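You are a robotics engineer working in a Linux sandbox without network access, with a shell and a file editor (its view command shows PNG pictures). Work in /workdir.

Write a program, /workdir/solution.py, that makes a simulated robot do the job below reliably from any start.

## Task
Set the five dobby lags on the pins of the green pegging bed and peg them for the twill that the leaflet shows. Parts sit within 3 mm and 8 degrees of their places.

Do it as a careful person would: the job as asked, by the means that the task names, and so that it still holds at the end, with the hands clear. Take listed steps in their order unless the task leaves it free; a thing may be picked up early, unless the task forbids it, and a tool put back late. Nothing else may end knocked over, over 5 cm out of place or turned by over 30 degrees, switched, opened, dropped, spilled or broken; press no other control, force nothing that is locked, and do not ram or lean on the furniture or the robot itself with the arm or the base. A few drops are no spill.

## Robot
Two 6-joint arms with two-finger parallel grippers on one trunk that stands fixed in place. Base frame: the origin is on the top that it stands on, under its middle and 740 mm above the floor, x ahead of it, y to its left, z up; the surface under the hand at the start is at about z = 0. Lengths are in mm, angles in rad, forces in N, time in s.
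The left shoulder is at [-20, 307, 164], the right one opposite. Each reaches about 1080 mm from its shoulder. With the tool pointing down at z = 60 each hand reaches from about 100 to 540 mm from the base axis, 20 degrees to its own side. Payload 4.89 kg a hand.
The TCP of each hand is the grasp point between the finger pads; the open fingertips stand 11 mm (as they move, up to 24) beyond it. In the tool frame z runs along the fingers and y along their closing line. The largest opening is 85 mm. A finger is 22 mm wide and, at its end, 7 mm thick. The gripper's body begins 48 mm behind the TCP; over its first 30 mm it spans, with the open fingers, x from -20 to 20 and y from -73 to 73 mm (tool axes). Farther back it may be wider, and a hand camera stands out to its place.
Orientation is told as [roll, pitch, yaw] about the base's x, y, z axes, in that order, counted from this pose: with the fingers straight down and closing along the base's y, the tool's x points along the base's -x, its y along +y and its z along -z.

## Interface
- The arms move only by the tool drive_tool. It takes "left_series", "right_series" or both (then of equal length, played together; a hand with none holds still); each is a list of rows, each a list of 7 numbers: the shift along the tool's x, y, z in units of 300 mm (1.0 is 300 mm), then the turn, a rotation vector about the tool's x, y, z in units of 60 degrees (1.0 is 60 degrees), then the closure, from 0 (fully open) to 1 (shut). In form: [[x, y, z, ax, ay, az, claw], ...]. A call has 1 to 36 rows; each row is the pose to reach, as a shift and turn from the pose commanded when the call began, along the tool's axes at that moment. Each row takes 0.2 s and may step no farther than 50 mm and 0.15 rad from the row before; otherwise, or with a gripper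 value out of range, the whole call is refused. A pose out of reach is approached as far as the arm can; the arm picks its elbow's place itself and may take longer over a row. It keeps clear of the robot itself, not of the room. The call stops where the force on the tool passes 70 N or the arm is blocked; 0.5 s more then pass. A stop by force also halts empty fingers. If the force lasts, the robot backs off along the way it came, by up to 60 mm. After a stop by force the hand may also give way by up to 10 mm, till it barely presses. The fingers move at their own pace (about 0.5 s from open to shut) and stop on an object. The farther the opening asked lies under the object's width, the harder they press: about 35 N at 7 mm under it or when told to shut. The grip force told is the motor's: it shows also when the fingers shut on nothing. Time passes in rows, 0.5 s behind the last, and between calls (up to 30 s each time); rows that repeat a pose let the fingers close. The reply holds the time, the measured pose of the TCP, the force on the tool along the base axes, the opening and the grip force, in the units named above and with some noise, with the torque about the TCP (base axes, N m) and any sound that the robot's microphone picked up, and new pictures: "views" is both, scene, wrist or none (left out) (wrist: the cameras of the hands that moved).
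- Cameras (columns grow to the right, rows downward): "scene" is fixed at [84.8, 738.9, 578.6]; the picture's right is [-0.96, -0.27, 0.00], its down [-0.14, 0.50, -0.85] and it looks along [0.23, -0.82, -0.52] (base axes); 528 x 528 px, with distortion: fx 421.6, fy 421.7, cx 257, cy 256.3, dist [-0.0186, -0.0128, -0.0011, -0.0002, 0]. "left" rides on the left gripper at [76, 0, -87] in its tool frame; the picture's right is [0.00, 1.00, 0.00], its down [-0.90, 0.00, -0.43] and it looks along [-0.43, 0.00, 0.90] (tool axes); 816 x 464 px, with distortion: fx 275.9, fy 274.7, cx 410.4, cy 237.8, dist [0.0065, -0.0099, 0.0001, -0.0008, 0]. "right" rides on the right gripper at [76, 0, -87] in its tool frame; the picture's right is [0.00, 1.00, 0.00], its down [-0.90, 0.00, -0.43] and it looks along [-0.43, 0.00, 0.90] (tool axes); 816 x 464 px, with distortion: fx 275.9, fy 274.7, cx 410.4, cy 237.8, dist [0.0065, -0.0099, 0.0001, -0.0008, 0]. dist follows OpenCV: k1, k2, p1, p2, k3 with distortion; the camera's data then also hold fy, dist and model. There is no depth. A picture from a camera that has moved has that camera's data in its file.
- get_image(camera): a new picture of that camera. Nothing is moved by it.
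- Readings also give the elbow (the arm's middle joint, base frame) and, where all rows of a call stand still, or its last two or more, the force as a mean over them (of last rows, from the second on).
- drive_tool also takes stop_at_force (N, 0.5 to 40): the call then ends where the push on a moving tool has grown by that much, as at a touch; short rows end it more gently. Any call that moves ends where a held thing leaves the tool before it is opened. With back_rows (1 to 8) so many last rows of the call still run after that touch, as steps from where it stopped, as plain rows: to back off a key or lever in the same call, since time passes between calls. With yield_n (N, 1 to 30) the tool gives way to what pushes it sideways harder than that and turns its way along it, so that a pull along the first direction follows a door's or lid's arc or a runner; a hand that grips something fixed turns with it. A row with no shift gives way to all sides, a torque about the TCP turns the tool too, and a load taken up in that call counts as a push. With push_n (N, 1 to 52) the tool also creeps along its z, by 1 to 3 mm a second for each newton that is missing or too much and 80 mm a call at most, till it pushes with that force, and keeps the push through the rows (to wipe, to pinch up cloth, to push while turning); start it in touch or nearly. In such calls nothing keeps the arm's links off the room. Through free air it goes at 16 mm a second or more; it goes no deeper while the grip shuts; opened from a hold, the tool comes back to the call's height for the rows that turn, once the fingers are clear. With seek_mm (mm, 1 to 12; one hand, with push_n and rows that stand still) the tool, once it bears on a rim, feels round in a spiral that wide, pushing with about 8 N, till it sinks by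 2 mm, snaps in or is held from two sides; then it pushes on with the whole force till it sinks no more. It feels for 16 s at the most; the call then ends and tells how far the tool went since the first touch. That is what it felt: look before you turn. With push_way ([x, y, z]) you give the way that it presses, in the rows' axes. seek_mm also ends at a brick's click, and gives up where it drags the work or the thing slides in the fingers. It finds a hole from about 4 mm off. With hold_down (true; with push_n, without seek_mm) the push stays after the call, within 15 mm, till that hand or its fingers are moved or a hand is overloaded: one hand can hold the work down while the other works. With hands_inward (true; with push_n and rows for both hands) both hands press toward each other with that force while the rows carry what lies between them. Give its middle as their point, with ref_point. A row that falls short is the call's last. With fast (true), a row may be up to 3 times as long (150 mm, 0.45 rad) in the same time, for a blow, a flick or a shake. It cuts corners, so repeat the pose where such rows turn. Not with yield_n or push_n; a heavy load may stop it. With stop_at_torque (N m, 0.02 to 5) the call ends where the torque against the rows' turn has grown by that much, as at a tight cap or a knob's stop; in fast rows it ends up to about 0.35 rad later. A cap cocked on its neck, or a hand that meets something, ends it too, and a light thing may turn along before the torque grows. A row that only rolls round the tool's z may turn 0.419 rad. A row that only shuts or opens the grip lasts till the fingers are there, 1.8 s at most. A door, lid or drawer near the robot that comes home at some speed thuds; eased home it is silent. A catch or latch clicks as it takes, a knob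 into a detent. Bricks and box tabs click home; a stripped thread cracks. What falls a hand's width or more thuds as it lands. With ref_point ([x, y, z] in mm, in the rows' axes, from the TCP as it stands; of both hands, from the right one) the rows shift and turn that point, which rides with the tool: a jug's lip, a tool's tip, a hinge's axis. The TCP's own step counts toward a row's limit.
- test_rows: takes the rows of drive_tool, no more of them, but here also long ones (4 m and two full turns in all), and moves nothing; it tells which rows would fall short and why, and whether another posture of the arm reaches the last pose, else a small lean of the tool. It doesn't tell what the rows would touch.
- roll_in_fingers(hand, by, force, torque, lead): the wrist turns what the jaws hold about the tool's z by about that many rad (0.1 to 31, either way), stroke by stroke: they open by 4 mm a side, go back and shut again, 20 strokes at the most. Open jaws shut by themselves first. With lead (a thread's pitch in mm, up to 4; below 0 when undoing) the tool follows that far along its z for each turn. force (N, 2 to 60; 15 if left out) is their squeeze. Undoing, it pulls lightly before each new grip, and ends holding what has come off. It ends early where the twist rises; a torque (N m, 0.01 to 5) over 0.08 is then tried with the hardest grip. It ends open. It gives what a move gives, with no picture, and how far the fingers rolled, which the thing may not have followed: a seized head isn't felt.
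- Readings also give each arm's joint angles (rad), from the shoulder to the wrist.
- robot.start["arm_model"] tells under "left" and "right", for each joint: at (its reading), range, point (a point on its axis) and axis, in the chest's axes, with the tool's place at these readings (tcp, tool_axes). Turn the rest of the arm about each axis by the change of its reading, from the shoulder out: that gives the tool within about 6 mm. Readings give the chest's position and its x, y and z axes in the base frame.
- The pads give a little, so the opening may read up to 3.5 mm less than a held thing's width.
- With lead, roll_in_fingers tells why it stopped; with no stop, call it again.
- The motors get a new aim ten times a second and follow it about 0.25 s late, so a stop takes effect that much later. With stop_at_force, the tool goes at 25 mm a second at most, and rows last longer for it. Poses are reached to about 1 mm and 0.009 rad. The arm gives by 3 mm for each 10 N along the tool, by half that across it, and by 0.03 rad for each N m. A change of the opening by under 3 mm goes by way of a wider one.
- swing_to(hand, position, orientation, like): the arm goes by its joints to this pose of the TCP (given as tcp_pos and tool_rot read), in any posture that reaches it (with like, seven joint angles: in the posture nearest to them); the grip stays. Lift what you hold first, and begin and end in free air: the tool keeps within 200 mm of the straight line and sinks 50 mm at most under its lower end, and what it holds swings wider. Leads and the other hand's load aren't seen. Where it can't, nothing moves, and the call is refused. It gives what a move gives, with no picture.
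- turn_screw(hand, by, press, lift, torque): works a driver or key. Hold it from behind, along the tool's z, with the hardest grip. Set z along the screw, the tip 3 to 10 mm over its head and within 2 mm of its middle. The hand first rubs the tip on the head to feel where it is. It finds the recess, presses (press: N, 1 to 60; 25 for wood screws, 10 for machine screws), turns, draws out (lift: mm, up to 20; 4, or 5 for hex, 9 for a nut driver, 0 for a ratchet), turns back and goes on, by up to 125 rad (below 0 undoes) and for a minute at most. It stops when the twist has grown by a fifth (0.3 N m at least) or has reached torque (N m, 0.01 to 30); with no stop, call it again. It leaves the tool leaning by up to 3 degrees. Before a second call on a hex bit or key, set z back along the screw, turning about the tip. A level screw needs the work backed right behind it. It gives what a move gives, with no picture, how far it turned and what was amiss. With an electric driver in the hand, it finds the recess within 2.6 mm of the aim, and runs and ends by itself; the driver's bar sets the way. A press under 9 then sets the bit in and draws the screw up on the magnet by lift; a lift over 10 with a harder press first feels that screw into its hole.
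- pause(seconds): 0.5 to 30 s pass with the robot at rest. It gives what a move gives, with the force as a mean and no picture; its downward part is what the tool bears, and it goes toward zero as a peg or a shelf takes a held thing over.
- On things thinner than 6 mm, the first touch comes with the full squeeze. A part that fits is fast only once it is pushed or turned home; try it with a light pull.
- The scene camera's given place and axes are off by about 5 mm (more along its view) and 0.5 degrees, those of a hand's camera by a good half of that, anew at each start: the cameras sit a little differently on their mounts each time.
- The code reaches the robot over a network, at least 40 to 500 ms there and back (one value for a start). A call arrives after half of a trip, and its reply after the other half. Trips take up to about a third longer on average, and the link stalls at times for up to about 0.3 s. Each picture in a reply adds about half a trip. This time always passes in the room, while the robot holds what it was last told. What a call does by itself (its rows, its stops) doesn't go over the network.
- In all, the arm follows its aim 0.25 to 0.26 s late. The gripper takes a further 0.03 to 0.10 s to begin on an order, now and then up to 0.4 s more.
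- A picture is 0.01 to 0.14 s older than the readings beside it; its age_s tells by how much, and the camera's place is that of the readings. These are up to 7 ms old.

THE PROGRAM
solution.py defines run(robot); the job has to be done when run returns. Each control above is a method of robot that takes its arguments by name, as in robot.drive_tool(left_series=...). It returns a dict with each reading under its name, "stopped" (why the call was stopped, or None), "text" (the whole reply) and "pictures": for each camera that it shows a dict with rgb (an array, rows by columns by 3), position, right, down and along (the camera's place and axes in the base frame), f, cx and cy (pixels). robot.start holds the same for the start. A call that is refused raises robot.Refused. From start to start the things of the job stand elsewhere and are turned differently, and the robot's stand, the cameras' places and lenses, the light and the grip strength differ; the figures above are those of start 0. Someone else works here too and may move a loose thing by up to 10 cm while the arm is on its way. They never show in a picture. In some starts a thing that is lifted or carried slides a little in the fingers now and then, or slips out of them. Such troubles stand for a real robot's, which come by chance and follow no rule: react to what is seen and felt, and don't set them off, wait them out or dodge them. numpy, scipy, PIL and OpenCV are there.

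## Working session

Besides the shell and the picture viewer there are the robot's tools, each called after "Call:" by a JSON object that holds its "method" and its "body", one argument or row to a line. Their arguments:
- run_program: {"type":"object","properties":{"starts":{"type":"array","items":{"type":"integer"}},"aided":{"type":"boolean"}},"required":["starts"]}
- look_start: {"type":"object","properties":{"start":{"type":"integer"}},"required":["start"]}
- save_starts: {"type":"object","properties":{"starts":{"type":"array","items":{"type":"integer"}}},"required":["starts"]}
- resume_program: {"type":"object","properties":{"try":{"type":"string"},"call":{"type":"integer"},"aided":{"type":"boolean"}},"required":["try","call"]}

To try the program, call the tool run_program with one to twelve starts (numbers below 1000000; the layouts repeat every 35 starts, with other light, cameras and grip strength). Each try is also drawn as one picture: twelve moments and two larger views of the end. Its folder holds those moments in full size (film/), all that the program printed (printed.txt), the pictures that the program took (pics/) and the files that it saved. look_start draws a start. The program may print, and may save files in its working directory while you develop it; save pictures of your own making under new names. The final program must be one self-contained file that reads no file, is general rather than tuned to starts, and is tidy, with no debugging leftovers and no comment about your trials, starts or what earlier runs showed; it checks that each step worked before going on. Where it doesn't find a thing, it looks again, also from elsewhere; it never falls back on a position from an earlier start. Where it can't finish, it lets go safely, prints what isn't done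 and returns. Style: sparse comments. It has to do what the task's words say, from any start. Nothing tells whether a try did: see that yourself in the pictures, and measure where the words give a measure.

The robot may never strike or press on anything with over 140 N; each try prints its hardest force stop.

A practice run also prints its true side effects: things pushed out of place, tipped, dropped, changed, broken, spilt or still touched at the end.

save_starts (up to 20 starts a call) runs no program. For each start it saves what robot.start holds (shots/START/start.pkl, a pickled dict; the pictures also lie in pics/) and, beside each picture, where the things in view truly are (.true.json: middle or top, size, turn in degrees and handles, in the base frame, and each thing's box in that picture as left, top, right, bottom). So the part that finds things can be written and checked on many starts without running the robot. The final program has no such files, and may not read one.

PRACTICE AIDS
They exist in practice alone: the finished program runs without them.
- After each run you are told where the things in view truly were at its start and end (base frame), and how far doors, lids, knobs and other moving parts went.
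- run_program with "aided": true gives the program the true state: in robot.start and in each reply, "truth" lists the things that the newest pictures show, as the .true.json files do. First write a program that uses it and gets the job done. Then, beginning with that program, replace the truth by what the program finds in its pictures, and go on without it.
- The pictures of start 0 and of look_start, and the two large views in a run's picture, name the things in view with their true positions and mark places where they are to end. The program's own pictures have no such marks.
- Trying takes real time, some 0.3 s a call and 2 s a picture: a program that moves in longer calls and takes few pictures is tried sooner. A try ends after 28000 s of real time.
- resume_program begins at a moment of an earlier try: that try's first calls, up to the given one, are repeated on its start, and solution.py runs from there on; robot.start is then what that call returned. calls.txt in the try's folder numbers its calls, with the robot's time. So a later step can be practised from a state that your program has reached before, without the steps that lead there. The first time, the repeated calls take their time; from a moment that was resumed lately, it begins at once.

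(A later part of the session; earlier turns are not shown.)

```bash
cd /workdir && cat src/a_geom.py src/b_view.py
```

```text
"""Sets five dobby lags on the pegging bed and pegs them as the leaflet shows.

Lengths are in mm, angles in rad, poses are 4 x 4 matrices in the base frame.
"""
import heapq
from contextlib import suppress
from dataclasses import dataclass, replace
from functools import lru_cache
from itertools import islice, product

import cv2
import numpy as np
from scipy.optimize import minimize
from scipy.spatial.transform import Rotation

X, Y, Z = np.eye(3)
HANDS = ("left", "right")
SIDE = {"left": 1, "right": -1}


class Trouble(Exception):
    """A step did not work."""


# ---------------------------------------------------------------- geometry

def pose(p=(0, 0, 0), rpy=(0, 0, 0)):
    T = np.eye(4)
    T[:3, :3] = Rotation.from_euler("xyz", rpy).as_matrix()
    T[:3, 3] = p
    return T


def frame(p, x, z):
    """The pose at p with the axis z, and its x axis as near to x as may be."""
    z = unit(z)
    y = unit(np.cross(z, x))
    T = np.eye(4)
    T[:3] = np.stack([np.cross(y, z), y, z, p], 1)
    return T


def nudge(d):
    T = np.eye(4)
    T[:3, :3] = cv2.Rodrigues(np.array(d[3:6], float))[0]
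    T[:3, 3] = d[:3]
    return T


def difference(A, B):
    """The nudge that leads from A to B."""
    D = np.linalg.inv(A) @ B
    return np.r_[D[:3, 3], Rotation.from_matrix(D[:3, :3]).as_rotvec()]


def shifted(T, by):
    T = T.copy()
    T[..., :3, 3] += by
    return T


def apply(T, points):
    return np.asarray(points, float) @ np.swapaxes(T[..., :3, :3], -1, -2) + T[..., None, :3, 3]


def norm(v):
    return np.linalg.norm(v, axis=-1)


def unit(v):
    return np.asarray(v, float) / (norm(v)[..., None] + 1e-12)


def dot(a, b):
    return (a * b).sum(-1)


def apart(A, B):
    """The distance and the angle between two poses."""
    cos = (np.einsum("...ij,...ij->...", A[..., :3, :3], B[..., :3, :3]) - 1) / 2
    return norm(A[..., :3, 3] - B[..., :3, 3]), np.arccos(np.clip(cos, -1, 1))


def corners(low, high):
    return np.array(list(product(*zip(low, high))), float)


def skin(low, high, step):
    """Points on the faces of a box."""
    axes = [np.linspace(a, b, int(np.ceil((b - a) / step)) + 1) for a, b in zip(low, high)]
    points = np.array(list(product(*axes)))
    return points[((points == low) | (points == high)).any(1)]


def segment_distance(a, b, c, d):
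    u, v, w = b - a, d - c, a - c
    uu, uv, vv, uw, vw = dot(u, u), dot(u, v), dot(v, v), dot(u, w), dot(v, w)
    s = np.clip((uv * vw - vv * uw) / (uu * vv - uv * uv + 1e-6), 0, 1)
    t = np.clip((uv * s + vw) / (vv + 1e-9), 0, 1)
    s = np.clip((uv * t - uw) / (uu + 1e-9), 0, 1)
    return norm(w + s[..., None] * u - t[..., None] * v)


class Solid:
    """A box, grown all round by a radius."""

    def __init__(self, T, low, high, radius=0.0):
        self.T = T @ pose(np.add(low, high) / 2)
        self.half, self.radius = np.subtract(high, low) / 2, radius
        self.centre, self.extent = self.T[:3, 3], np.abs(self.T[:3, :3]) @ self.half + radius

    def distance(self, points):
        d = np.abs((points - self.centre) @ self.T[:3, :3]) - self.half
        return norm(np.maximum(d, 0)) + np.minimum(d.max(-1), 0) - self.radius


# ---------------------------------------------------------------- the robot's shape

TOOL_DOWN = pose(rpy=(0, np.pi, 0))
UPPER_ARM, FOREARM, OFFSET, WRIST, TOOL = 425, 392, 134, 100, 242
JOINT_LOW = np.array([-2.9, -1.59, 0.2, -1.05, 0.3, -2.98])
JOINT_HIGH = np.array([2.9, 1.89, 2.8, 4.7, 2.84, 2.98])
LINKS = dict(base=75, shoulder=60, housing=60, upper=50, elbow=55, fore=38, wrist1=40, wrist2=40,
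             wrist3=40, knuckles=22, link_a=20, link_b=20, finger_a=12, finger_b=12, camera=20, plug=20)
RADII = np.array(list(LINKS.values()), float)
GRIPPER = list(LINKS)[9:]
TRUNK = (np.array([[-12.0, 0, 0], [-3, 0, 130]]), np.array([[-12.0, 0, 60], [-215, 0, 1000]]),
         np.array([77.0, 25]))
POSTS, POST_RADII = np.array([(60.0, 420, 0), (60, -420, 0), (-12, 0, 0)]), np.array([100, 100, 58])
SELF_GAPS = np.array([
    (list(LINKS).index(a), list(LINKS).index(b), gap) for some, others, gap in (
        (GRIPPER + ["wrist3"], ["base", "shoulder", "housing", "upper"], 30),
        (GRIPPER, ["fore", "elbow"], 39),
        (["wrist2"], ["shoulder", "housing", "upper"], 45),
        (["wrist1"], ["base", "shoulder", "housing"], 38)) for a in some for b in others]).T


def tool_pose(p, rpy=(0, 0, 0)):
    return pose(p, rpy) @ TOOL_DOWN


def shoulder(hand):
    return POSTS[HANDS.index(hand)] + 164 * Z


def arm_plane(hand, azimuth):
    c, s = np.cos(azimuth)[..., None], np.sin(azimuth)[..., None]
    return c * X + s * Y, SIDE[hand] * (s * X - c * Y)


def forward(hand, q):
    """The tool's poses and the ends of the links for joint angles q."""
    def toward(angle):
        return np.sin(angle)[..., None] * out + np.cos(angle)[..., None] * Z

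    out, across = arm_plane(hand, -SIDE[hand] * q[..., 0])
    base = shoulder(hand) + 0 * out
    elbow = base + UPPER_ARM * toward(q[..., 1])
    end = elbow + FOREARM * toward(q[..., 1] + q[..., 2])
    pitch = q[..., 1] + q[..., 2] - q[..., 3]
    axis5 = toward(pitch + np.pi / 2)
    wrist = end + OFFSET * across + WRIST * axis5
    z = np.cos(q[..., 4:5]) * across - np.sin(q[..., 4:5]) * toward(pitch)
    x = SIDE[hand] * np.sin(q[..., 5:]) * np.cross(z, axis5) - np.cos(q[..., 5:]) * axis5
    T = np.tile(np.eye(4), q.shape[:-1] + (1, 1))
    T[..., :3, :] = np.stack([x, np.cross(z, x), z, wrist + TOOL * z], -1)
    arm = np.stack([base - 164 * Z, base - 70 * Z, base - 60 * Z, base + 20 * Z,
                    base + 40 * across, base + 155 * across,
                    base + 138 * across, 0.06 * base + 0.94 * elbow + 138 * across,
                    elbow + 27 * across, elbow + 147 * across, elbow + 7 * across, end + 7 * across,
                    end - 13 * across, end + 127 * across, wrist - 120 * axis5, wrist], -2)
    tool = apply(T, [(0, 0, -262), (0, 0, -125), (0, -55, -85), (0, 55, -85), (0, -58, -85), (0, -58, -45),
                     (0, 58, -85), (0, 58, -45), (0, -49, -30), (0, -49, 2), (0, 49, -30), (0, 49, 2),
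                     (40, 0, -115), (82, 0, -100), (-40, 0, -112), (-40, 0, -90)])
    ends = np.concatenate([arm, tool], -2)
    return T, ends[..., 0::2, :], ends[..., 1::2, :]


def inverse(hand, T, slack=0.0):
    """Joint angles of the elbow-up posture; NaN where there are none."""
    x, z = T[..., :3, 0], T[..., :3, 2]
    d = T[..., :3, 3] - TOOL * z - shoulder(hand)
    with np.errstate(invalid="ignore"):
        azimuth = np.arctan2(d[..., 1], d[..., 0]) + SIDE[hand] * np.arcsin(OFFSET / norm(d[..., :2]))
        out, across = arm_plane(hand, azimuth)
        pitch = np.arctan2(-dot(z, out), -z[..., 2])
        axis5 = np.cos(pitch)[..., None] * out - np.sin(pitch)[..., None] * Z
        end = d - WRIST * axis5
        r, h = dot(end, out), end[..., 2]
        bend = np.arccos((r * r + h * h - UPPER_ARM ** 2 - FOREARM ** 2) / (2 * UPPER_ARM * FOREARM))
        lift = np.arctan2(r, h) - np.arctan2(FOREARM * np.sin(bend), UPPER_ARM + FOREARM * np.cos(bend))
        q = np.stack([-SIDE[hand] * azimuth, lift, bend, lift + bend - pitch, np.arccos(dot(z, across)),
                      np.arctan2(SIDE[hand] * dot(x, np.cross(z, axis5)), -dot(x, axis5))], -1)
        return np.where(((q > JOINT_LOW - slack) & (q < JOINT_HIGH + slack)).all(-1)[..., None], q, np.nan)


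def link_gap(one, other):
    """The least gap between two arms, each given by the ends of its links."""
    d = segment_distance(one[0][..., None, :], one[1][..., None, :],
                         other[0][..., None, :, :], other[1][..., None, :, :])
    return (d - RADII[:, None] - RADII).min((-1, -2))


def fingertip(opening):
    """How far the fingertips stand beyond the TCP."""
    return float(np.interp(opening, [0, 24, 42, 64, 85], [24, 23.7, 21.7, 17.5, 11]))


def gripper_boxes(opening):
    """Boxes round the gripper in the tool frame; the first eight make up the fingers."""
    tip, y = fingertip(opening), opening / 2
    finger = [((-8.5, y, tip - 2.5), (8.5, y + 7, tip)), ((-11, y, tip - 38), (11, y + 7, tip - 2.5)),
              ((-7.5, y + 7, tip - 13), (7.5, y + 11.5, tip - 6.5)),
              ((-7.5, y + 7, tip - 38), (7.5, y + 13.5, tip - 13))]
    links = [((-14, y, tip - 50), (14, y + 24, tip - 38)), ((-19, min(y, 9), -62), (19, y + 34, tip - 50)),
             ((-19, 0, -100), (19, 62 + y / 3, -55))]

    def both(boxes):
        return boxes + [((a[0], -b[1], a[2]), (b[0], -a[1], b[2])) for a, b in boxes]

    return both(finger) + both(links) + [
        ((-30, -38, -100), (30, 38, -50)), ((-38, -38, -150), (38, 38, -90)),
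        ((-55, -18, -122), (-30, 18, -78)), ((38, -25, -122), (100, 25, -80))]


@lru_cache(None)
def gripper_points(opening, step):
    return np.vstack([skin(*box, step if k < 8 else 2 * step + 2)
                      for k, box in enumerate(gripper_boxes(opening))])


# ---------------------------------------------------------------- pictures

class Camera:
    """What is learnt about one camera: its error on the mount and its colour cast."""

    def __init__(self):
        self.error = np.eye(4)
        self.cast = np.ones(3, np.float32)


class View:
    """One picture without distortion, and what the robot hides in it."""

    def __init__(self, name, reply, camera):
        picture = reply["pictures"][name]
        self.name, self.camera = name, camera
        self.f = np.array([picture["f"], picture.get("fy", picture["f"])])
        self.centre = np.array([picture["cx"], picture["cy"]])
        K = np.array([[self.f[0], 0, self.centre[0]], [0, self.f[1], self.centre[1]], [0, 0, 1]])
        self.size = picture["rgb"].shape[1::-1]
        maps = cv2.initUndistortRectifyMap(K, np.array(picture.get("dist", np.zeros(5)), float), None, K,
                                           self.size, cv2.CV_32FC1)
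        self.raw = cv2.remap(picture["rgb"], *maps, cv2.INTER_CUBIC, borderMode=cv2.BORDER_REPLICATE)
        self.given = frame(picture["position"], picture["right"], picture["along"])
        self.links = [forward(h, joints(reply, h))[1:] for h in HANDS]
        if name in HANDS:
            self.tool, self.opening = measured_pose(reply, name), reply[name + "_opening"]
        self.held, self.cache = [], {}

    @property
    def T(self):
        return self.given @ self.camera.error

    def project(self, points, T=None):
        T = self.T if T is None else T
        v = (points - T[:3, 3]) @ T[:3, :3]
        return v[..., :2] / np.maximum(v[..., 2:], 1) * self.f + self.centre

    def rays(self, pixels):
        xy = (pixels - self.centre) / self.f
        return np.concatenate([xy, np.ones_like(xy[..., :1])], -1) @ self.T[:3, :3].T

    def on_plane(self, pixels, z):
        rays, eye = self.rays(pixels), self.T[:3, 3]
        return eye + rays * (z - eye[2]) / np.minimum(rays[..., 2:], -1e-3)

    def free(self, leaflet=None):
        """1 where the view is blocked neither by the robot nor by the leaflet."""
        key = ("free", leaflet is None)
        if key not in self.cache:
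            w, h = self.size
            grid = np.stack(np.meshgrid(np.arange(2.5, w, 6), np.arange(2.5, h, 6)), -1)
            eye, rays = self.T[:3, 3], unit(self.rays(grid))
            free = np.ones(grid.shape[:2], bool)
            capsules = list(zip(*TRUNK[:2], (50, 20)))
            for hand, ends in zip(HANDS, self.links):
                capsules += list(zip(*ends, RADII + 8))[:8 if hand == self.name else None]
            far = eye + rays * (eye[2] / np.maximum(-rays[..., 2:], 0.1))
            for a, b, radius in capsules:
                free &= segment_distance(eye, far, a, b) > radius
            mask = cv2.resize(free.astype(np.uint8), None, fx=6, fy=6,
                              interpolation=cv2.INTER_NEAREST)[:h, :w].copy()
            mask = cv2.copyMakeBorder(mask, 0, h - mask.shape[0], 0, w - mask.shape[1], cv2.BORDER_REPLICATE)
            if self.name in HANDS:
                for box in gripper_boxes(self.opening)[:-3]:
                    self.fill(mask, apply(self.tool, skin(*box, 200)), 0, rim=1)
            for piece in self.held + ([] if leaflet is None else leaflet_pieces(leaflet)):
                self.fill(mask, piece, 0, rim=3)
            mask[:2] = mask[-2:] = mask[:, :2] = mask[:, -2:] = 0
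            self.cache[key] = mask.astype(np.float32)
        return self.cache[key]

    def hide(self, pieces):
        """From now on these convex pieces block the view too."""
        self.held, self.cache = pieces, {}

    def fill(self, image, points, value, rim=0, origin=(0, 0)):
        """Paints the convex hull of the points that lie before the camera."""
        points = points[(points - self.T[:3, 3]) @ self.T[:3, 2] > 8]
        if len(points) > 2:
            hull = cv2.convexHull(np.round((self.project(points) - origin) * 8).astype(np.int32))
            cv2.fillConvexPoly(image, hull, value, shift=3)
            if rim:
                cv2.polylines(image, [hull], True, value, 2 * rim, shift=3)

    def layer(self, colour):
        key = (colour, self.camera.cast.tobytes())
        if key not in self.cache:
            self.cache[key] = self.raw / self.camera.cast if colour == "rgb" else likeness(
                cv2.GaussianBlur(self.layer("rgb"), (0, 0), 0.7), colour)
        return self.cache[key]

    def sample(self, image, points):
        return sample(image, self.project(points))


def sample(image, pixels):
    flat = np.clip(pixels.reshape(-1, 2), -9, 9999).astype(np.float32)
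    padded = np.resize(flat, (len(flat) // 256 + 1, 256, 2))
    values = cv2.remap(image, padded, None, cv2.INTER_LINEAR).reshape((-1,) + image.shape[2:])
    return values[:len(flat)].reshape(pixels.shape[:-1] + image.shape[2:])


def joints(reply, hand):
    return np.delete(np.array(reply[hand + "_joint angles"], float), 2)


def measured_pose(reply, hand):
    return tool_pose(reply[hand + "_tcp_pos"], reply[hand + "_tool_rot"])


def ramp(x, low, high):
    return np.clip((x - low) / (high - low), 0, 1)


def likeness(rgb, colour):
    """How much each pixel is of that colour, from 0 to 1; the bench counts as grey."""
    r, g, b = np.moveaxis(np.log(rgb + 8), -1, 0)
    warm, purple = r - b, r + b - 2 * g
    return {
        "paper": lambda: b,
        "light": lambda: (r + g) / 2,
        "blue": lambda: ramp(-warm, 0.33, 0.63),
        "bluish": lambda: ramp(-warm, 0.15, 0.35),
        "red": lambda: ramp(purple, 0.2, 0.5) * ramp(warm, 0.1, 0.3),
        "wood": lambda: ramp(warm, 0.2, 0.42) * ramp(purple, 0.4, 0.2),
        "brass": lambda: ramp(warm, 0.05, 0.45) * ramp(purple, 0.4, 0.2),
        "green": lambda: ramp(-purple, 0.05, 0.13) * ramp(warm, 0.25, 0.1),
        "slate": lambda: ramp(-warm, 0.04, 0.16) * ramp(purple, -0.1, -0.03),
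    }[colour]()


def balance(views, area):
    """Finds each camera's colour cast from the bench."""
    points = area.grid(12, 0)
    for camera in {v.camera for v in views}:
        rgb = [v.sample(v.raw, points)[v.sample(v.free(area.leaflet), points) > 0.99]
               for v in views if v.camera is camera]
        tint = np.log(np.vstack(rgb) + 8.0)
        tint -= tint[:, 1:2]
        middle = np.median(tint, 0)
        for radius in (0.15, 0.08, 0.08):
            middle = np.median(tint[norm(tint - middle) < radius], 0)
        camera.cast = np.exp(middle).astype(np.float32)


class Area:
    """A part of the bench, to be seen from above."""

    def __init__(self, leaflet, low, high):
        self.leaflet, self.low, self.high = leaflet, np.array(low, float), np.array(high, float)

    def around(self, point, reach):
        return Area(self.leaflet, point[:2] - reach, point[:2] + reach)

    def holds(self, points):
        return ((points[..., :2] > self.low) & (points[..., :2] < self.high)).all(-1)

    def grid(self, step, z):
        x, y = np.meshgrid(*(np.arange(a, b, step) for a, b in zip(self.low, self.high)), indexing="ij")
        return np.stack([x, y, np.full_like(x, z)], -1)

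    def fuse(self, views, colour, step, z, treat=lambda seen: seen):
        """The views' mean of a colour on the plane at height z, and how well each place is seen."""
        points = self.grid(step, z)
        total = weight = np.zeros(points.shape[:2], np.float32)
        for view in views:
            pixels, steep = view.project(points), unit(view.T[:3, 3] - points)[..., 2]
            w = (sample(view.free(self.leaflet), pixels) * steep ** 4).astype(np.float32)
            total, weight = total + w * treat(sample(view.layer(colour), pixels)), weight + w
        return total / (weight + 0.01), weight

    def matches(self, step, z, reach, yaws, *terms, keep_off=(0, 0)):
        """Scores and places of a pattern, the best first; a term is a fused picture and its weights."""
        span = np.arange(-(reach // step), reach // step + 1) * step
        x, y = np.meshgrid(span, span, indexing="ij")
        points = self.grid(step, z)
        best, turn = np.full(points.shape[:2], -9.0), np.zeros(points.shape[:2])
        for yaw in yaws:
            c, s = np.cos(yaw), np.sin(yaw)
            score = sum(cv2.filter2D(image, -1, np.float32(weights(c * x + s * y, c * y - s * x)),
                                     borderType=cv2.BORDER_CONSTANT) for image, weights in terms)
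            best, turn = np.maximum(score, best), np.where(score > best, yaw, turn)
        while True:
            cell = np.unravel_index(best.argmax(), best.shape)
            T = pose(points[cell], (0, 0, turn[cell]))
            yield best[cell], T
            best[within(T, points, keep_off)] = -9


def within(T, points, half):
    return (np.abs((points - T[:3, 3]) @ T[:3, :2]) <= half).all(-1)


def rim(x, y, half_x, half_y, width):
    return mean_over(patch(x, y, half_x + width, half_y + width) - patch(x, y, half_x, half_y))


def patch(x, y, half_x, half_y):
    return ramp(np.maximum(np.abs(x) - half_x, np.abs(y) - half_y), 1.5, -1.5)


def mean_over(weights):
    return weights / weights.sum()


def dark_spots(light, step):
    """How much darker than their surroundings spots of a hole's size are."""
    return cv2.GaussianBlur(light, (0, 0), 5 / step) - cv2.GaussianBlur(light, (0, 0), 2 / step)


# ---------------------------------------------------------------- fitting shapes to pictures

COLOUR_AXES = dict(wood=(1, 0, -1), brass=(1, 0, -1), red=(1, -1, 0),
                   blue=(-1, 0, 1), bluish=(-1, 0, 1), slate=(-1, 0, 1))


@dataclass
class Marks:
    """Points of a shape, where a view shows them, and the direction in which that is known."""
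    view: View
    points: np.ndarray
    pixels: np.ndarray
    normals: np.ndarray
    sought: int

    def misses(self, T, camera=None):
        return dot(self.view.project(apply(T, self.points), camera) - self.pixels, self.normals)


def outline(view, T, parts, step):
    """Points along the outline of convex parts, with their outward normals in the picture."""
    flat = [view.project(apply(T, part)).astype(np.float32) for part in parts]
    hulls = [cv2.convexHull(pixels, returnPoints=False).ravel() for pixels in flat]
    points, normals = [], []
    for k, (part, pixels, i) in enumerate(zip(parts, flat, hulls)):
        j = np.roll(i, -1)
        lengths = np.minimum(norm(pixels[j] - pixels[i]), 900)
        ends = np.cumsum(lengths)
        along = np.arange(step / 2, ends[-1], step)
        e = np.searchsorted(ends, along)
        share = ((ends[e] - along) / lengths[e])[:, None]
        found = part[i[e]] * share + part[j[e]] * (1 - share)
        keep = np.ones(len(found), bool)
        for m in set(range(len(parts))) - {k}:
            keep &= np.array([cv2.pointPolygonTest(flat[m][hulls[m]], tuple(p), True) < -1.5
                              for p in view.project(apply(T, found))], bool)
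        points.append(found[keep])
        normals.append((unit(pixels[j[e]] - pixels[i[e]])[:, ::-1] * (1, -1))[keep])
    return np.vstack(points), np.vstack(normals)


def edges(view, T, parts, colour, reach, step):
    """Where the colour ends near the shape's outline, to a part of a pixel."""
    points, normals = outline(view, T, parts, step)
    pixels = view.project(apply(T, points))
    free = view.free()
    seen = np.minimum(sample(free, pixels - 2 * normals), sample(free, pixels + 2 * normals)) > 0.99
    points, normals, pixels = points[seen], normals[seen], pixels[seen]
    offsets = np.arange(-reach - 3, reach + 3.1, 0.5)
    lines = pixels[:, None] + offsets[:, None] * normals[:, None]
    like = sample(view.layer(colour), lines)
    drops = np.lib.stride_tricks.sliding_window_view(like, 13, 1) @ (np.sign(np.arange(6, -7, -1)) / 6)
    k = (drops - 0.1 * np.abs(offsets[6:-6]) / reach).argmax(1)
    rows = np.arange(len(k))
    tint = sample(view.layer("rgb"), lines[rows[:, None], k[:, None] + np.arange(1, 12)]) @ COLOUR_AXES[colour]
    inner, outer = tint[:, :2].mean(1, keepdims=True), tint[:, -2:].mean(1, keepdims=True)
    cover = np.clip((tint - outer) / np.maximum(inner - outer, 1), -0.1, 1.1).sum(1)
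    pixels = pixels + normals * (offsets[k + 6] + (cover - 5.5) / 2)[:, None]
    good = (drops[rows, k] > 0.35) & ((inner - outer)[:, 0] > 3) & (sample(free, pixels + 2 * normals) > 0.99)
    return Marks(view, points[good], pixels[good], normals[good], len(points))


def holes(view, T, centres, gate):
    """Where the dark holes are seen that lie near the centres on the shape's x-y plane."""
    span = np.arange(-gate - 9, gate + 9.1, 0.5)
    square = np.stack([*np.meshgrid(span, span, indexing="ij"), np.zeros((len(span),) * 2)], -1)
    free = view.free()
    extent = corners((-5, -5, 0), (5, 5, 0))
    seen = [c for c in centres if view.sample(free, apply(T, c + extent)).min() > 0.99]
    points, pixels = [], []
    for centre in seen:
        dark = dark_spots(view.sample(view.layer("light"), apply(T, centre + square)), 0.5)
        inner = dark[18:-18, 18:-18] - 0.002 * norm(square[18:-18, 18:-18])
        i, j = np.add(np.unravel_index(inner.argmax(), inner.shape), 18)
        near = np.s_[i - 7:i + 8, j - 7:j + 8]
        weights = np.maximum(dark[near] - 0.6 * dark[i, j], 0)
        if dark[i, j] > 0.09 and weights[1:-1, 1:-1].sum() > 0.9 * weights.sum():
            points.append(centre)
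            pixels.append(view.project(apply(T, [centre + np.tensordot(mean_over(weights), square[near])]))[0])
    return Marks(view, np.repeat(np.reshape(points, (-1, 3)), 2, 0), np.repeat(np.reshape(pixels, (-1, 2)), 2, 0),
                 np.tile(np.eye(2), (len(points), 1)), 2 * len(seen))


def adjust(misses, x, spread, scale):
    """Robust least squares for x, which is believed to lie within about spread of zero."""
    spread = np.asarray(spread, float)
    loose = np.flatnonzero(spread)
    steps = np.diag(spread)[loose]
    for _ in range(4):
        r = misses(x)
        J = np.stack([misses(x + 1e-3 * step) - r for step in steps], 1) / 1e-3
        weighted = J.T / (1 + (r / scale) ** 2)
        x = x - np.linalg.solve(weighted @ J + np.eye(len(loose)), weighted @ r + x[loose] / spread[loose]) @ steps
    return x


def refine(T, find, reaches, spread):
    """Moves a shape onto the marks that find(pose, reach) gives; tells what share of them then fits."""
    x = np.zeros(6)
    for reach in reaches:
        marks = find(T @ nudge(x), reach)
        x = adjust(lambda x: np.concatenate([m.misses(T @ nudge(x)) for m in marks]), x, spread, reach / 4)
    T = T @ nudge(x)
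    return T, sum((np.abs(m.misses(T)) < 1.2).sum() for m in marks) / (sum(m.sought for m in marks) + 3)


def overlap(views, T, parts, colour):
    """How well a shape covers the patch of its colour, from 0 to 1."""
    both = either = 1e-6
    for view in views:
        margin = 5 * view.f[0] / norm(T[:3, 3] - view.T[:3, 3])
        pixels = view.project(apply(T, np.vstack(parts)))
        low, high = np.clip([pixels.min(0) - margin, pixels.max(0) + margin], 0, view.size).astype(int)
        if (high > low).all():
            crop = np.s_[low[1]:high[1], low[0]:high[0]]
            free, like = view.free()[crop], view.layer(colour)[crop]
            shape = np.zeros(free.shape, np.uint8)
            for part in parts:
                view.fill(shape, apply(T, part), 1, origin=low)
            near = cv2.distanceTransform(1 - shape, cv2.DIST_L2, 3) < margin
            both += (free * like * shape).sum()
            either += (free * np.maximum(like * near, shape)).sum()
    return both / (either + 5)
```

```bash
cd /workdir && cat src/c_leaflet.py src/d_bed.py src/e_things.py
```

```text
# ---------------------------------------------------------------- the leaflet
# Its frame lies on the bench under the middle of its lower edge, with x pointing behind it.

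SHEET = pose((0, 0, 2)) @ frame((0, 0, 0), -Y, (-np.sin(1.053), 0, np.cos(1.053)))
SHEET_WIDTH, SHEET_HEIGHT = 420, 301
DARK_PANELS = ([(44, 13), (159, 13), (159, 116), (44, 116)],
               [(-156, 127), (-31, 113), (-47, 14), (-172, 28)],
               [(-178, 236), (-79, 225), (-92, 145), (-192, 157)],
               [(-38, 234), (50, 220), (40, 145), (-51, 156)])


def leaflet_pieces(leaflet):
    return [apply(leaflet @ SHEET, corners((a, b, 0), (a + 71, b + 76, 0)))
            for a, b in product(range(-213, 213, 71), range(-2, 302, 76))]


def sheet_samples(step):
    """Points on the sheet, and 1 where it is paper or 0 where a picture is printed."""
    points = np.array(list(product(np.arange(-200, 201, step), np.arange(5, 245, step), [0.0])))
    inside = np.array([[cv2.pointPolygonTest(np.float32(panel), (float(a), float(b)), True)
                        for panel in DARK_PANELS] for a, b, _ in points]).max(1)
    keep = (points[:, 0] < 70) | (points[:, 1] < 120)
    return apply(SHEET, points[keep]), ramp(inside[keep], 2, -2)


def leaflet_match(views, places, step, blur):
    """For each of the places (x, y, yaw), how well the sheet's pattern fits the views."""
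    points, paper = sheet_samples(step)
    layers = [(v, cv2.GaussianBlur(v.layer("paper"), (0, 0), blur), v.free()) for v in views]

    def match(places):
        c, s = np.cos(places[:, 2:]), np.sin(places[:, 2:])
        world = np.stack([places[:, :1] + c * points[:, 0] - s * points[:, 1],
                          places[:, 1:2] + s * points[:, 0] + c * points[:, 1], points[:, 2] + 0 * c], -1)
        total, weight = 0, 0.3
        for view, light, free in layers:
            pixels = view.project(world)
            w, a = sample(free, pixels), sample(light, pixels)
            n = w.sum(1, keepdims=True) + 1e-6
            a, b = a - dot(w, a)[:, None] / n, paper - dot(w, paper)[:, None] / n
            share = n[:, 0] / len(points)
            total += share * dot(w * a, b) / np.sqrt((dot(w * a, a) + 0.02 * n[:, 0]) * dot(w * b, b) + 1e-6)
            weight += share
        return total / weight

    scores = np.concatenate([match(chunk) for chunk in np.array_split(places, len(places) // 2000 + 1)])
    best = minimize(lambda p: -match(p[None])[0], places[scores.argmax()], method="Nelder-Mead", options=dict(
        initial_simplex=places[scores.argmax()] + np.vstack([np.zeros(3), np.diag([4, 4, 0.03])]), xatol=0.05))
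    return best.x, -best.fun


def find_leaflet(views, near=None):
    if near is None:
        places = np.array(list(product(range(330, 700, 10), range(-400, 401, 12), np.arange(-0.36, 0.37, 0.09))))
        place = leaflet_match(views, places, 21, 2.5)[0]
    else:
        place = np.array([near[0, 3], near[1, 3], np.arctan2(near[1, 0], near[0, 0])])
    (x, y, yaw), score = leaflet_match(views, place[None], 5, 1.0)
    return pose((x, y, 0), (0, 0, yaw)), score


def read_plan(view, leaflet):
    """The colour for each (row, hole) that takes a peg, from the picture of the bed from above; None if unclear."""
    cells = list(product(range(ROWS), range(HOLES)))
    centres = np.array([(55.5 + 13.2 * hole, 32 + 19.05 * row, 0) for row, hole in cells])
    middle = np.array([(0, 0, 0), X, -X, Y, -Y])
    beside = np.array([6.2 * X, -6.2 * X, 4.6 * Y, -4.6 * Y])

    def seen(image, offsets):
        return view.sample(image, apply(leaflet @ SHEET, centres[:, None] + offsets)).mean(1)

    rgb = view.layer("rgb")
    steps = np.arange(-5, 5.1, 0.5)
    shift = max(np.array(list(product(steps, steps, [0]))),
                key=lambda shift: (seen(rgb, beside + shift) - seen(rgb, middle + shift))[:, :2].sum())
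    tint = np.log(seen(rgb, middle + shift) + 8)
    blue, red = (tint @ (-1, 0, 1) - 0.2) / 0.12, (tint @ (1, -2, 1) - 0.38) / 0.08
    plan = {cell: "blue" if b > 0 else "red" for cell, b, r in zip(cells, blue, red) if max(b, r) > 0}
    clear = (np.abs(np.maximum(blue, red)) > 1).all() and seen(view.free(), beside + shift).min() > 0.99
    return plan if plan and clear and seen(view.layer("wood"), beside[:2] + shift).mean() > 0.75 else None


# ---------------------------------------------------------------- the bed
# Its frame lies on the bench, with x along the lags and the numbered strip toward -y.

ROWS, HOLES = 5, 8
BED_TOP, LAG_TOP = 16, 32
ROW_Y = -68.5 + 40 * np.arange(ROWS)
HOLE_X = 28 * (np.arange(HOLES) - 3.5)
STRIP = [corners((-105.2, -105.5, 15.9), (105.2, -90.15, 16.35))]
BED = [corners((-121, -108.5, 1), (121, 110, 15.5))]
PINS = np.array(list(product(HOLE_X[[0, -1]], ROW_Y, [BED_TOP])))


def bed_area(leaflet):
    x, y = leaflet[:2, 3]
    return Area(leaflet, (max(x - 580, -25), y - 680), (x + 215, y + 640))


def fit_bed(views, bed, reaches, spread=(10, 10, 0, 0, 0, 0.05)):
    return refine(bed, lambda T, reach: [edges(v, T, STRIP, "brass", reach, 4) for v in views], reaches, spread)


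def find_bed(views, area):
    green, wood = (area.fuse(views, colour, 4, BED_TOP)[0] for colour in ("green", "wood"))
    score, bed = next(area.matches(
        4, 0, 196, np.radians(np.arange(0, 360, 4)),
        (green, lambda x, y: mean_over(patch(x, y, 120, 108)) - rim(x, y, 126, 114, 16)),
        (wood, lambda x, y: 0.6 * mean_over(patch(x, y + 98, 103, 6)) - 0.3 * mean_over(patch(x, y + 85, 103, 3)))))
    bed, fits = fit_bed(views, bed, (8, 4, 3))
    return bed if score > 0.6 and fits > 0.15 else None


def calibrate(views, bed):
    """Finds the bed and the errors of the cameras on their mounts together, from the strip."""
    cameras = list(dict.fromkeys(v.camera for v in views))
    before = [camera.error for camera in cameras]
    spread = (10, 10, 0, 0, 0, 0.05) + (2, 2, 2, 0.005, 0.005, 0.005) * len(cameras)
    x = np.zeros(len(spread))

    def errors(x):
        return {c: error @ nudge(d) for c, error, d in zip(cameras, before, x[6:].reshape(-1, 6))}

    def misses(x):
        T, error = bed @ nudge(x[:6]), errors(x)
        return np.concatenate([m.misses(T, m.view.given @ error[m.view.camera]) for m in marks])

    for reach in (12, 8, 4, 2, 2):
        marks = [edges(v, bed @ nudge(x[:6]), STRIP, "brass", reach, 3) for v in views]
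        x = adjust(misses, x, spread, reach / 4)
        for camera, error in errors(x).items():
            camera.error = error
    return bed @ nudge(x[:6]), (np.abs(misses(x)) < 1).sum() / (sum(m.sought for m in marks) + 1)


# ---------------------------------------------------------------- lags
# A lag's frame lies in the middle of its top face, with x along it.

LAG_LOW, LAG_HIGH = np.array([-108.0, -12, -16]), np.array([108.0, 12, 0])
LAG = [np.vstack([corners(LAG_LOW + 1.0 * (1 - axis), LAG_HIGH - 1.0 * (1 - axis)) for axis in np.eye(3)])]
LAG_HOLES = np.outer(HOLE_X, X) - 1.3 * Z


def lag_holes(views):
    return lambda T, reach: [holes(v, T, LAG_HOLES, reach) for v in views]


def lag_edges(views):
    return lambda T, reach: [edges(v, T, LAG, "wood", reach, 14) for v in views]


def rolled(T, roll):
    """A lag's pose turned about the lag's own middle line."""
    return T @ pose((0, 0, -8), (roll, 0, 0)) @ pose((0, 0, 8))


def fit_lag(views, guess):
    """How well the lag near the guess fits, and its pose: its holes give its line, its outline the rest."""
    def cover(T):
        return overlap(views, T, LAG, "wood")

    def slid(T, step):
        return max((T @ pose((x, 0, 0)) for x in range(-84, 85, step)),
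                   key=lambda U: cover(U) - 1e-4 * norm(U[:3, 3] - guess[:3, 3]))

    spread, along = (8, 8, 8, 0, 0.08, 0.08), guess[:3, 0]
    level = frame(guess[:3, 3] - 8 * guess[:3, 2], along, np.cross(along, np.cross(Z, along))) @ pose((0, 0, 8))
    T = slid(refine(level, lag_holes(views), (10, 6, 3), spread)[0], 28)
    T, fits = refine(T, lag_holes(views), (4, 3), spread)
    tipped = max((T @ pose(rpy=(roll, 0, 0)) for roll in np.arange(-0.7, 0.71, 0.07)), key=cover)
    T = tipped if apart(T, tipped)[1] > 0.27 else T
    score = cover(T) * (fits > 0.4)
    if score > 0.83:
        return score, T
    on_side = refine(slid(rolled(level, np.pi / 2), 12), lag_edges(views), (14, 8, 5, 3), spread)[0]
    return max((score, T), (cover(on_side) - 0.06, on_side), key=lambda fit: fit[0])


def find_lags(views, area, bed, seated):
    """The lags in the area, but for those in seated."""
    wood, seen = area.fuse(views, "wood", 3, 17)
    points = area.grid(3, 17)
    wood[within(bed @ pose((0, -98, 0)), points, (110, 11))] = 0

    def bar(x, y):
        return mean_over(patch(x, y, 106, 9)) - 0.4 * rim(x, y, 112, 16, 7)

    found = []
    for score, guess in area.matches(3, 20, 123, np.radians(np.arange(0, 180, 3)),
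                                     (wood + np.float32(0.3) * (seen < 0.01), bar), keep_off=(190, 17)):
        if score < 0.42:
            return found
        if wood[within(guess, points, (106, 9))].mean() > 0.3:
            seeing = [v for v in views if v.sample(v.free(area.leaflet), apply(guess, LAG_HOLES)).sum() > 2]
            fits, T = fit_lag(seeing or views, guess)
            lag = Lag("wood", T)
            if fits > 0.65 and 3 < lag.middle[2] < 62 and not any(lag.meets(other) for other in found + seated):
                found.append(lag)
                wood[within(T, points, (114, 20))] = 0


# ---------------------------------------------------------------- pegs
# A peg's frame lies where head and shank meet, with z toward the head.

HEAD, SHANK, HEAD_RADIUS, SHANK_RADIUS = 18, 13, 6.25, 3.85
COLOURS = ("blue", "red")


def turned(*profile):
    angles = np.arange(24) * np.pi / 12
    return np.vstack([np.c_[r * np.cos(angles), r * np.sin(angles), np.full(24, z)] for r, z in profile])


PEG = [turned((HEAD_RADIUS, 0), (HEAD_RADIUS, 16), (4.8, HEAD)),
       turned((2.6, -SHANK), (SHANK_RADIUS, -10.5), (SHANK_RADIUS, 0))]


def peg_heads(views, area, colour, seated):
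    """Points that show the colour in all the views that see them, the seated pegs aside."""
    heights = np.arange(4.0, 58, 2)[:, None]
    lines = []
    for view in views:
        mask = (view.layer(colour) > 0.5) & (view.free(area.leaflet) > 0)
        depth = cv2.GaussianBlur(cv2.distanceTransform(np.uint8(mask), cv2.DIST_L2, 5), (0, 0), 1)
        for pixel in np.argwhere((depth > 1) & (depth == cv2.dilate(depth, np.ones((7, 7)))))[:, ::-1]:
            line = view.on_plane(pixel, heights)
            radius = depth[pixel[1], pixel[0]] * (line[8] - view.T[:3, 3]) @ view.T[:3, 2] / view.f[0]
            if 2 < radius < 13 and area.holds(line[8]) and all(
                    segment_distance(*line[[0, -1]], *peg.core) > 8 for peg in seated):
                lines.append(line)
    if not lines:
        return []
    lines = np.array(lines)
    seen = np.array([v.sample(v.free(area.leaflet), lines) > 0.99 for v in views])
    shown = (seen * [v.sample(cv2.GaussianBlur(v.layer(colour), (0, 0), 1.5), lines) for v in views]).sum(0)
    support = shown / (seen.sum(0) + 0.5) - 1e-3 * np.abs(heights[:, 0] - 22)
    heads = []
    for k in np.argsort(-support.max(1)):
        point = lines[k, support[k].argmax()]
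        if support[k].max() > 0.5 and all(norm(point - head) > 9 for head in heads):
            heads.append(point)
    return heads


def peg_edges(views, colour, shape=PEG):
    return lambda T, reach: [edges(v, T, shape, colour, reach, 2.5) for v in views]


def fit_peg(views, head, colour):
    """How well a peg with its head near that point fits, and its pose; upright and level are the likeliest."""
    views = [v for v in views if v.sample(v.free(), head) > 0.99]
    axes = np.array([[np.cos(a) * np.cos(e), np.sin(a) * np.cos(e), np.sin(e)] for e in (0, -0.45, 0.45, 0.9)
                     for a in np.arange(24) * np.pi / 12] + [-Z])
    shanks = head - axes[:, None] * np.array([[7], [11], [15], [19]])
    shown = sum(v.sample(v.layer(colour), shanks).mean(1) for v in views) - 9 * (shanks[:, -1, 2] < -1)
    tried = [Z]
    for axis in axes[np.argsort(-shown)]:
        if len(tried) < 4 and (np.dot(tried, axis) < 0.75).all():
            tried.append(axis)

    def fitted(point, axis, turns, bonus=0.0):
        T = frame(point, X if abs(axis[2]) > 0.99 else -Z, axis)
        T = refine(T, peg_edges(views, colour), (6, 4, 2, 2), (5, 5, 5, *turns, 0))[0]
        return overlap(views, T, PEG, colour) + bonus, T

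    fits = [fitted(head - back * Z, Z, (0, 0), 0.03) for back in (1, 15)]
    fits += [fitted(head - 8 * axis, axis, (0, 0) if abs(axis[2]) > 0.99 else (0.3, 0.3)) for axis in tried]
    if max(score for score, _ in fits) < 0.85:
        fits += [fitted(head + up * Z, -Z, (0, 0)) for up in (-6, 2, 15)]
    T = max(fits, key=lambda fit: fit[0])[1]
    if abs(T[2, 2]) < 0.99:
        fits.append(fitted(T[:3, 3], unit(T[:3, 2] * (1, 1, 0)), (0.3, 0), 0.03))
    return max(fits, key=lambda fit: fit[0])


def find_pegs(views, area, seated):
    """The pegs in the area, but for those in seated."""
    found = list(seated)
    for colour in COLOURS:
        fits = []
        for head in peg_heads(views, area, colour, seated):
            if all(peg.solid().distance(head) > 1 for peg in seated + [peg for score, peg in fits if score > 0.85]):
                score, T = fit_peg(views, head, colour)
                fits.append((score, Peg(colour, T)))
        for score, peg in sorted(fits, key=lambda fit: -fit[0]):
            if score > 0.5 and peg.core[:, 2].min() > -2 and not any(peg.meets(other) for other in found):
                found.append(peg)
    return found[len(seated):]


# ---------------------------------------------------------------- the rack, the board and the side wall
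# The rack's frame lies in the middle of the top of its bars, with x along them.

RACK_HOLES = np.array(list(product((-55, 0, 55), (-90, -30, 30, 90), [-1.0])))
RACK_TOP, PLATE = 24, 9
BOARD = [corners((-119.5, -134.5, 0.5), (119.5, 134.5, PLATE - 0.5))]


def fit_rack(views, rack, reaches):
    return refine(rack, lambda T, reach: [holes(v, T, RACK_HOLES, reach) for v in views], reaches,
                  (5, 5, 0, 0, 0, 0.04))


def find_rack(views, area):
    slate = area.fuse(views, "slate", 3, PLATE)[0]
    spots = area.fuse(views, "light", 3, RACK_TOP, lambda light: np.clip(dark_spots(light, 3), -0.15, 0.15))[0]

    def pattern(x, y):
        return mean_over(sum(patch(x - a, y - b, 2, 2) for a, b, _ in RACK_HOLES))

    score, rack = next(area.matches(
        3, RACK_TOP, 174, np.radians(np.arange(0, 180, 2)), (8 * spots * slate, pattern),
        (slate, lambda x, y: mean_over(patch(x, y, 90, 120)) - rim(x, y, 99, 129, 10))))
    rack, fits = fit_rack(views, rack, (6, 4, 3))
    return rack if score > 0.8 and fits > 0.4 else None


def find_board(views, area, rack):
    slate, wood = (area.fuse(views, colour, 4, PLATE)[0] for colour in ("slate", "wood"))
    if rack is not None:
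        slate[within(rack, area.grid(4, 0), (100, 130))] = 0
    score, board = next(area.matches(
        4, 0, 200, np.radians(np.arange(0, 180, 3)),
        (slate + wood / 2, lambda x, y: mean_over(patch(x, y, 118, 133)) - rim(x, y, 122, 137, 10))))
    board = refine(board, lambda T, reach: [edges(v, T, BOARD, "slate", reach, 8) for v in views], (6, 4, 3),
                   (5, 5, 0, 0, 0, 0.04))[0]
    return board if score > 0.35 else None


def find_side_wall(views, leaflet):
    """The y of the dark crease between the bench and the wall to the right, if it shows."""
    x, y = leaflet[:2, 3]
    area = Area(leaflet, (x - 300, y - 860), (x + 150, y - 520))
    valley = area.fuse(views, "light", 3, 0, lambda light: cv2.blur(light, (11, 1)) - cv2.blur(light, (3, 1)))[0]
    depth = np.percentile(valley, 35, axis=0)
    return area.low[1] + 3 * depth.argmax() if depth.max() > 0.04 else None
```

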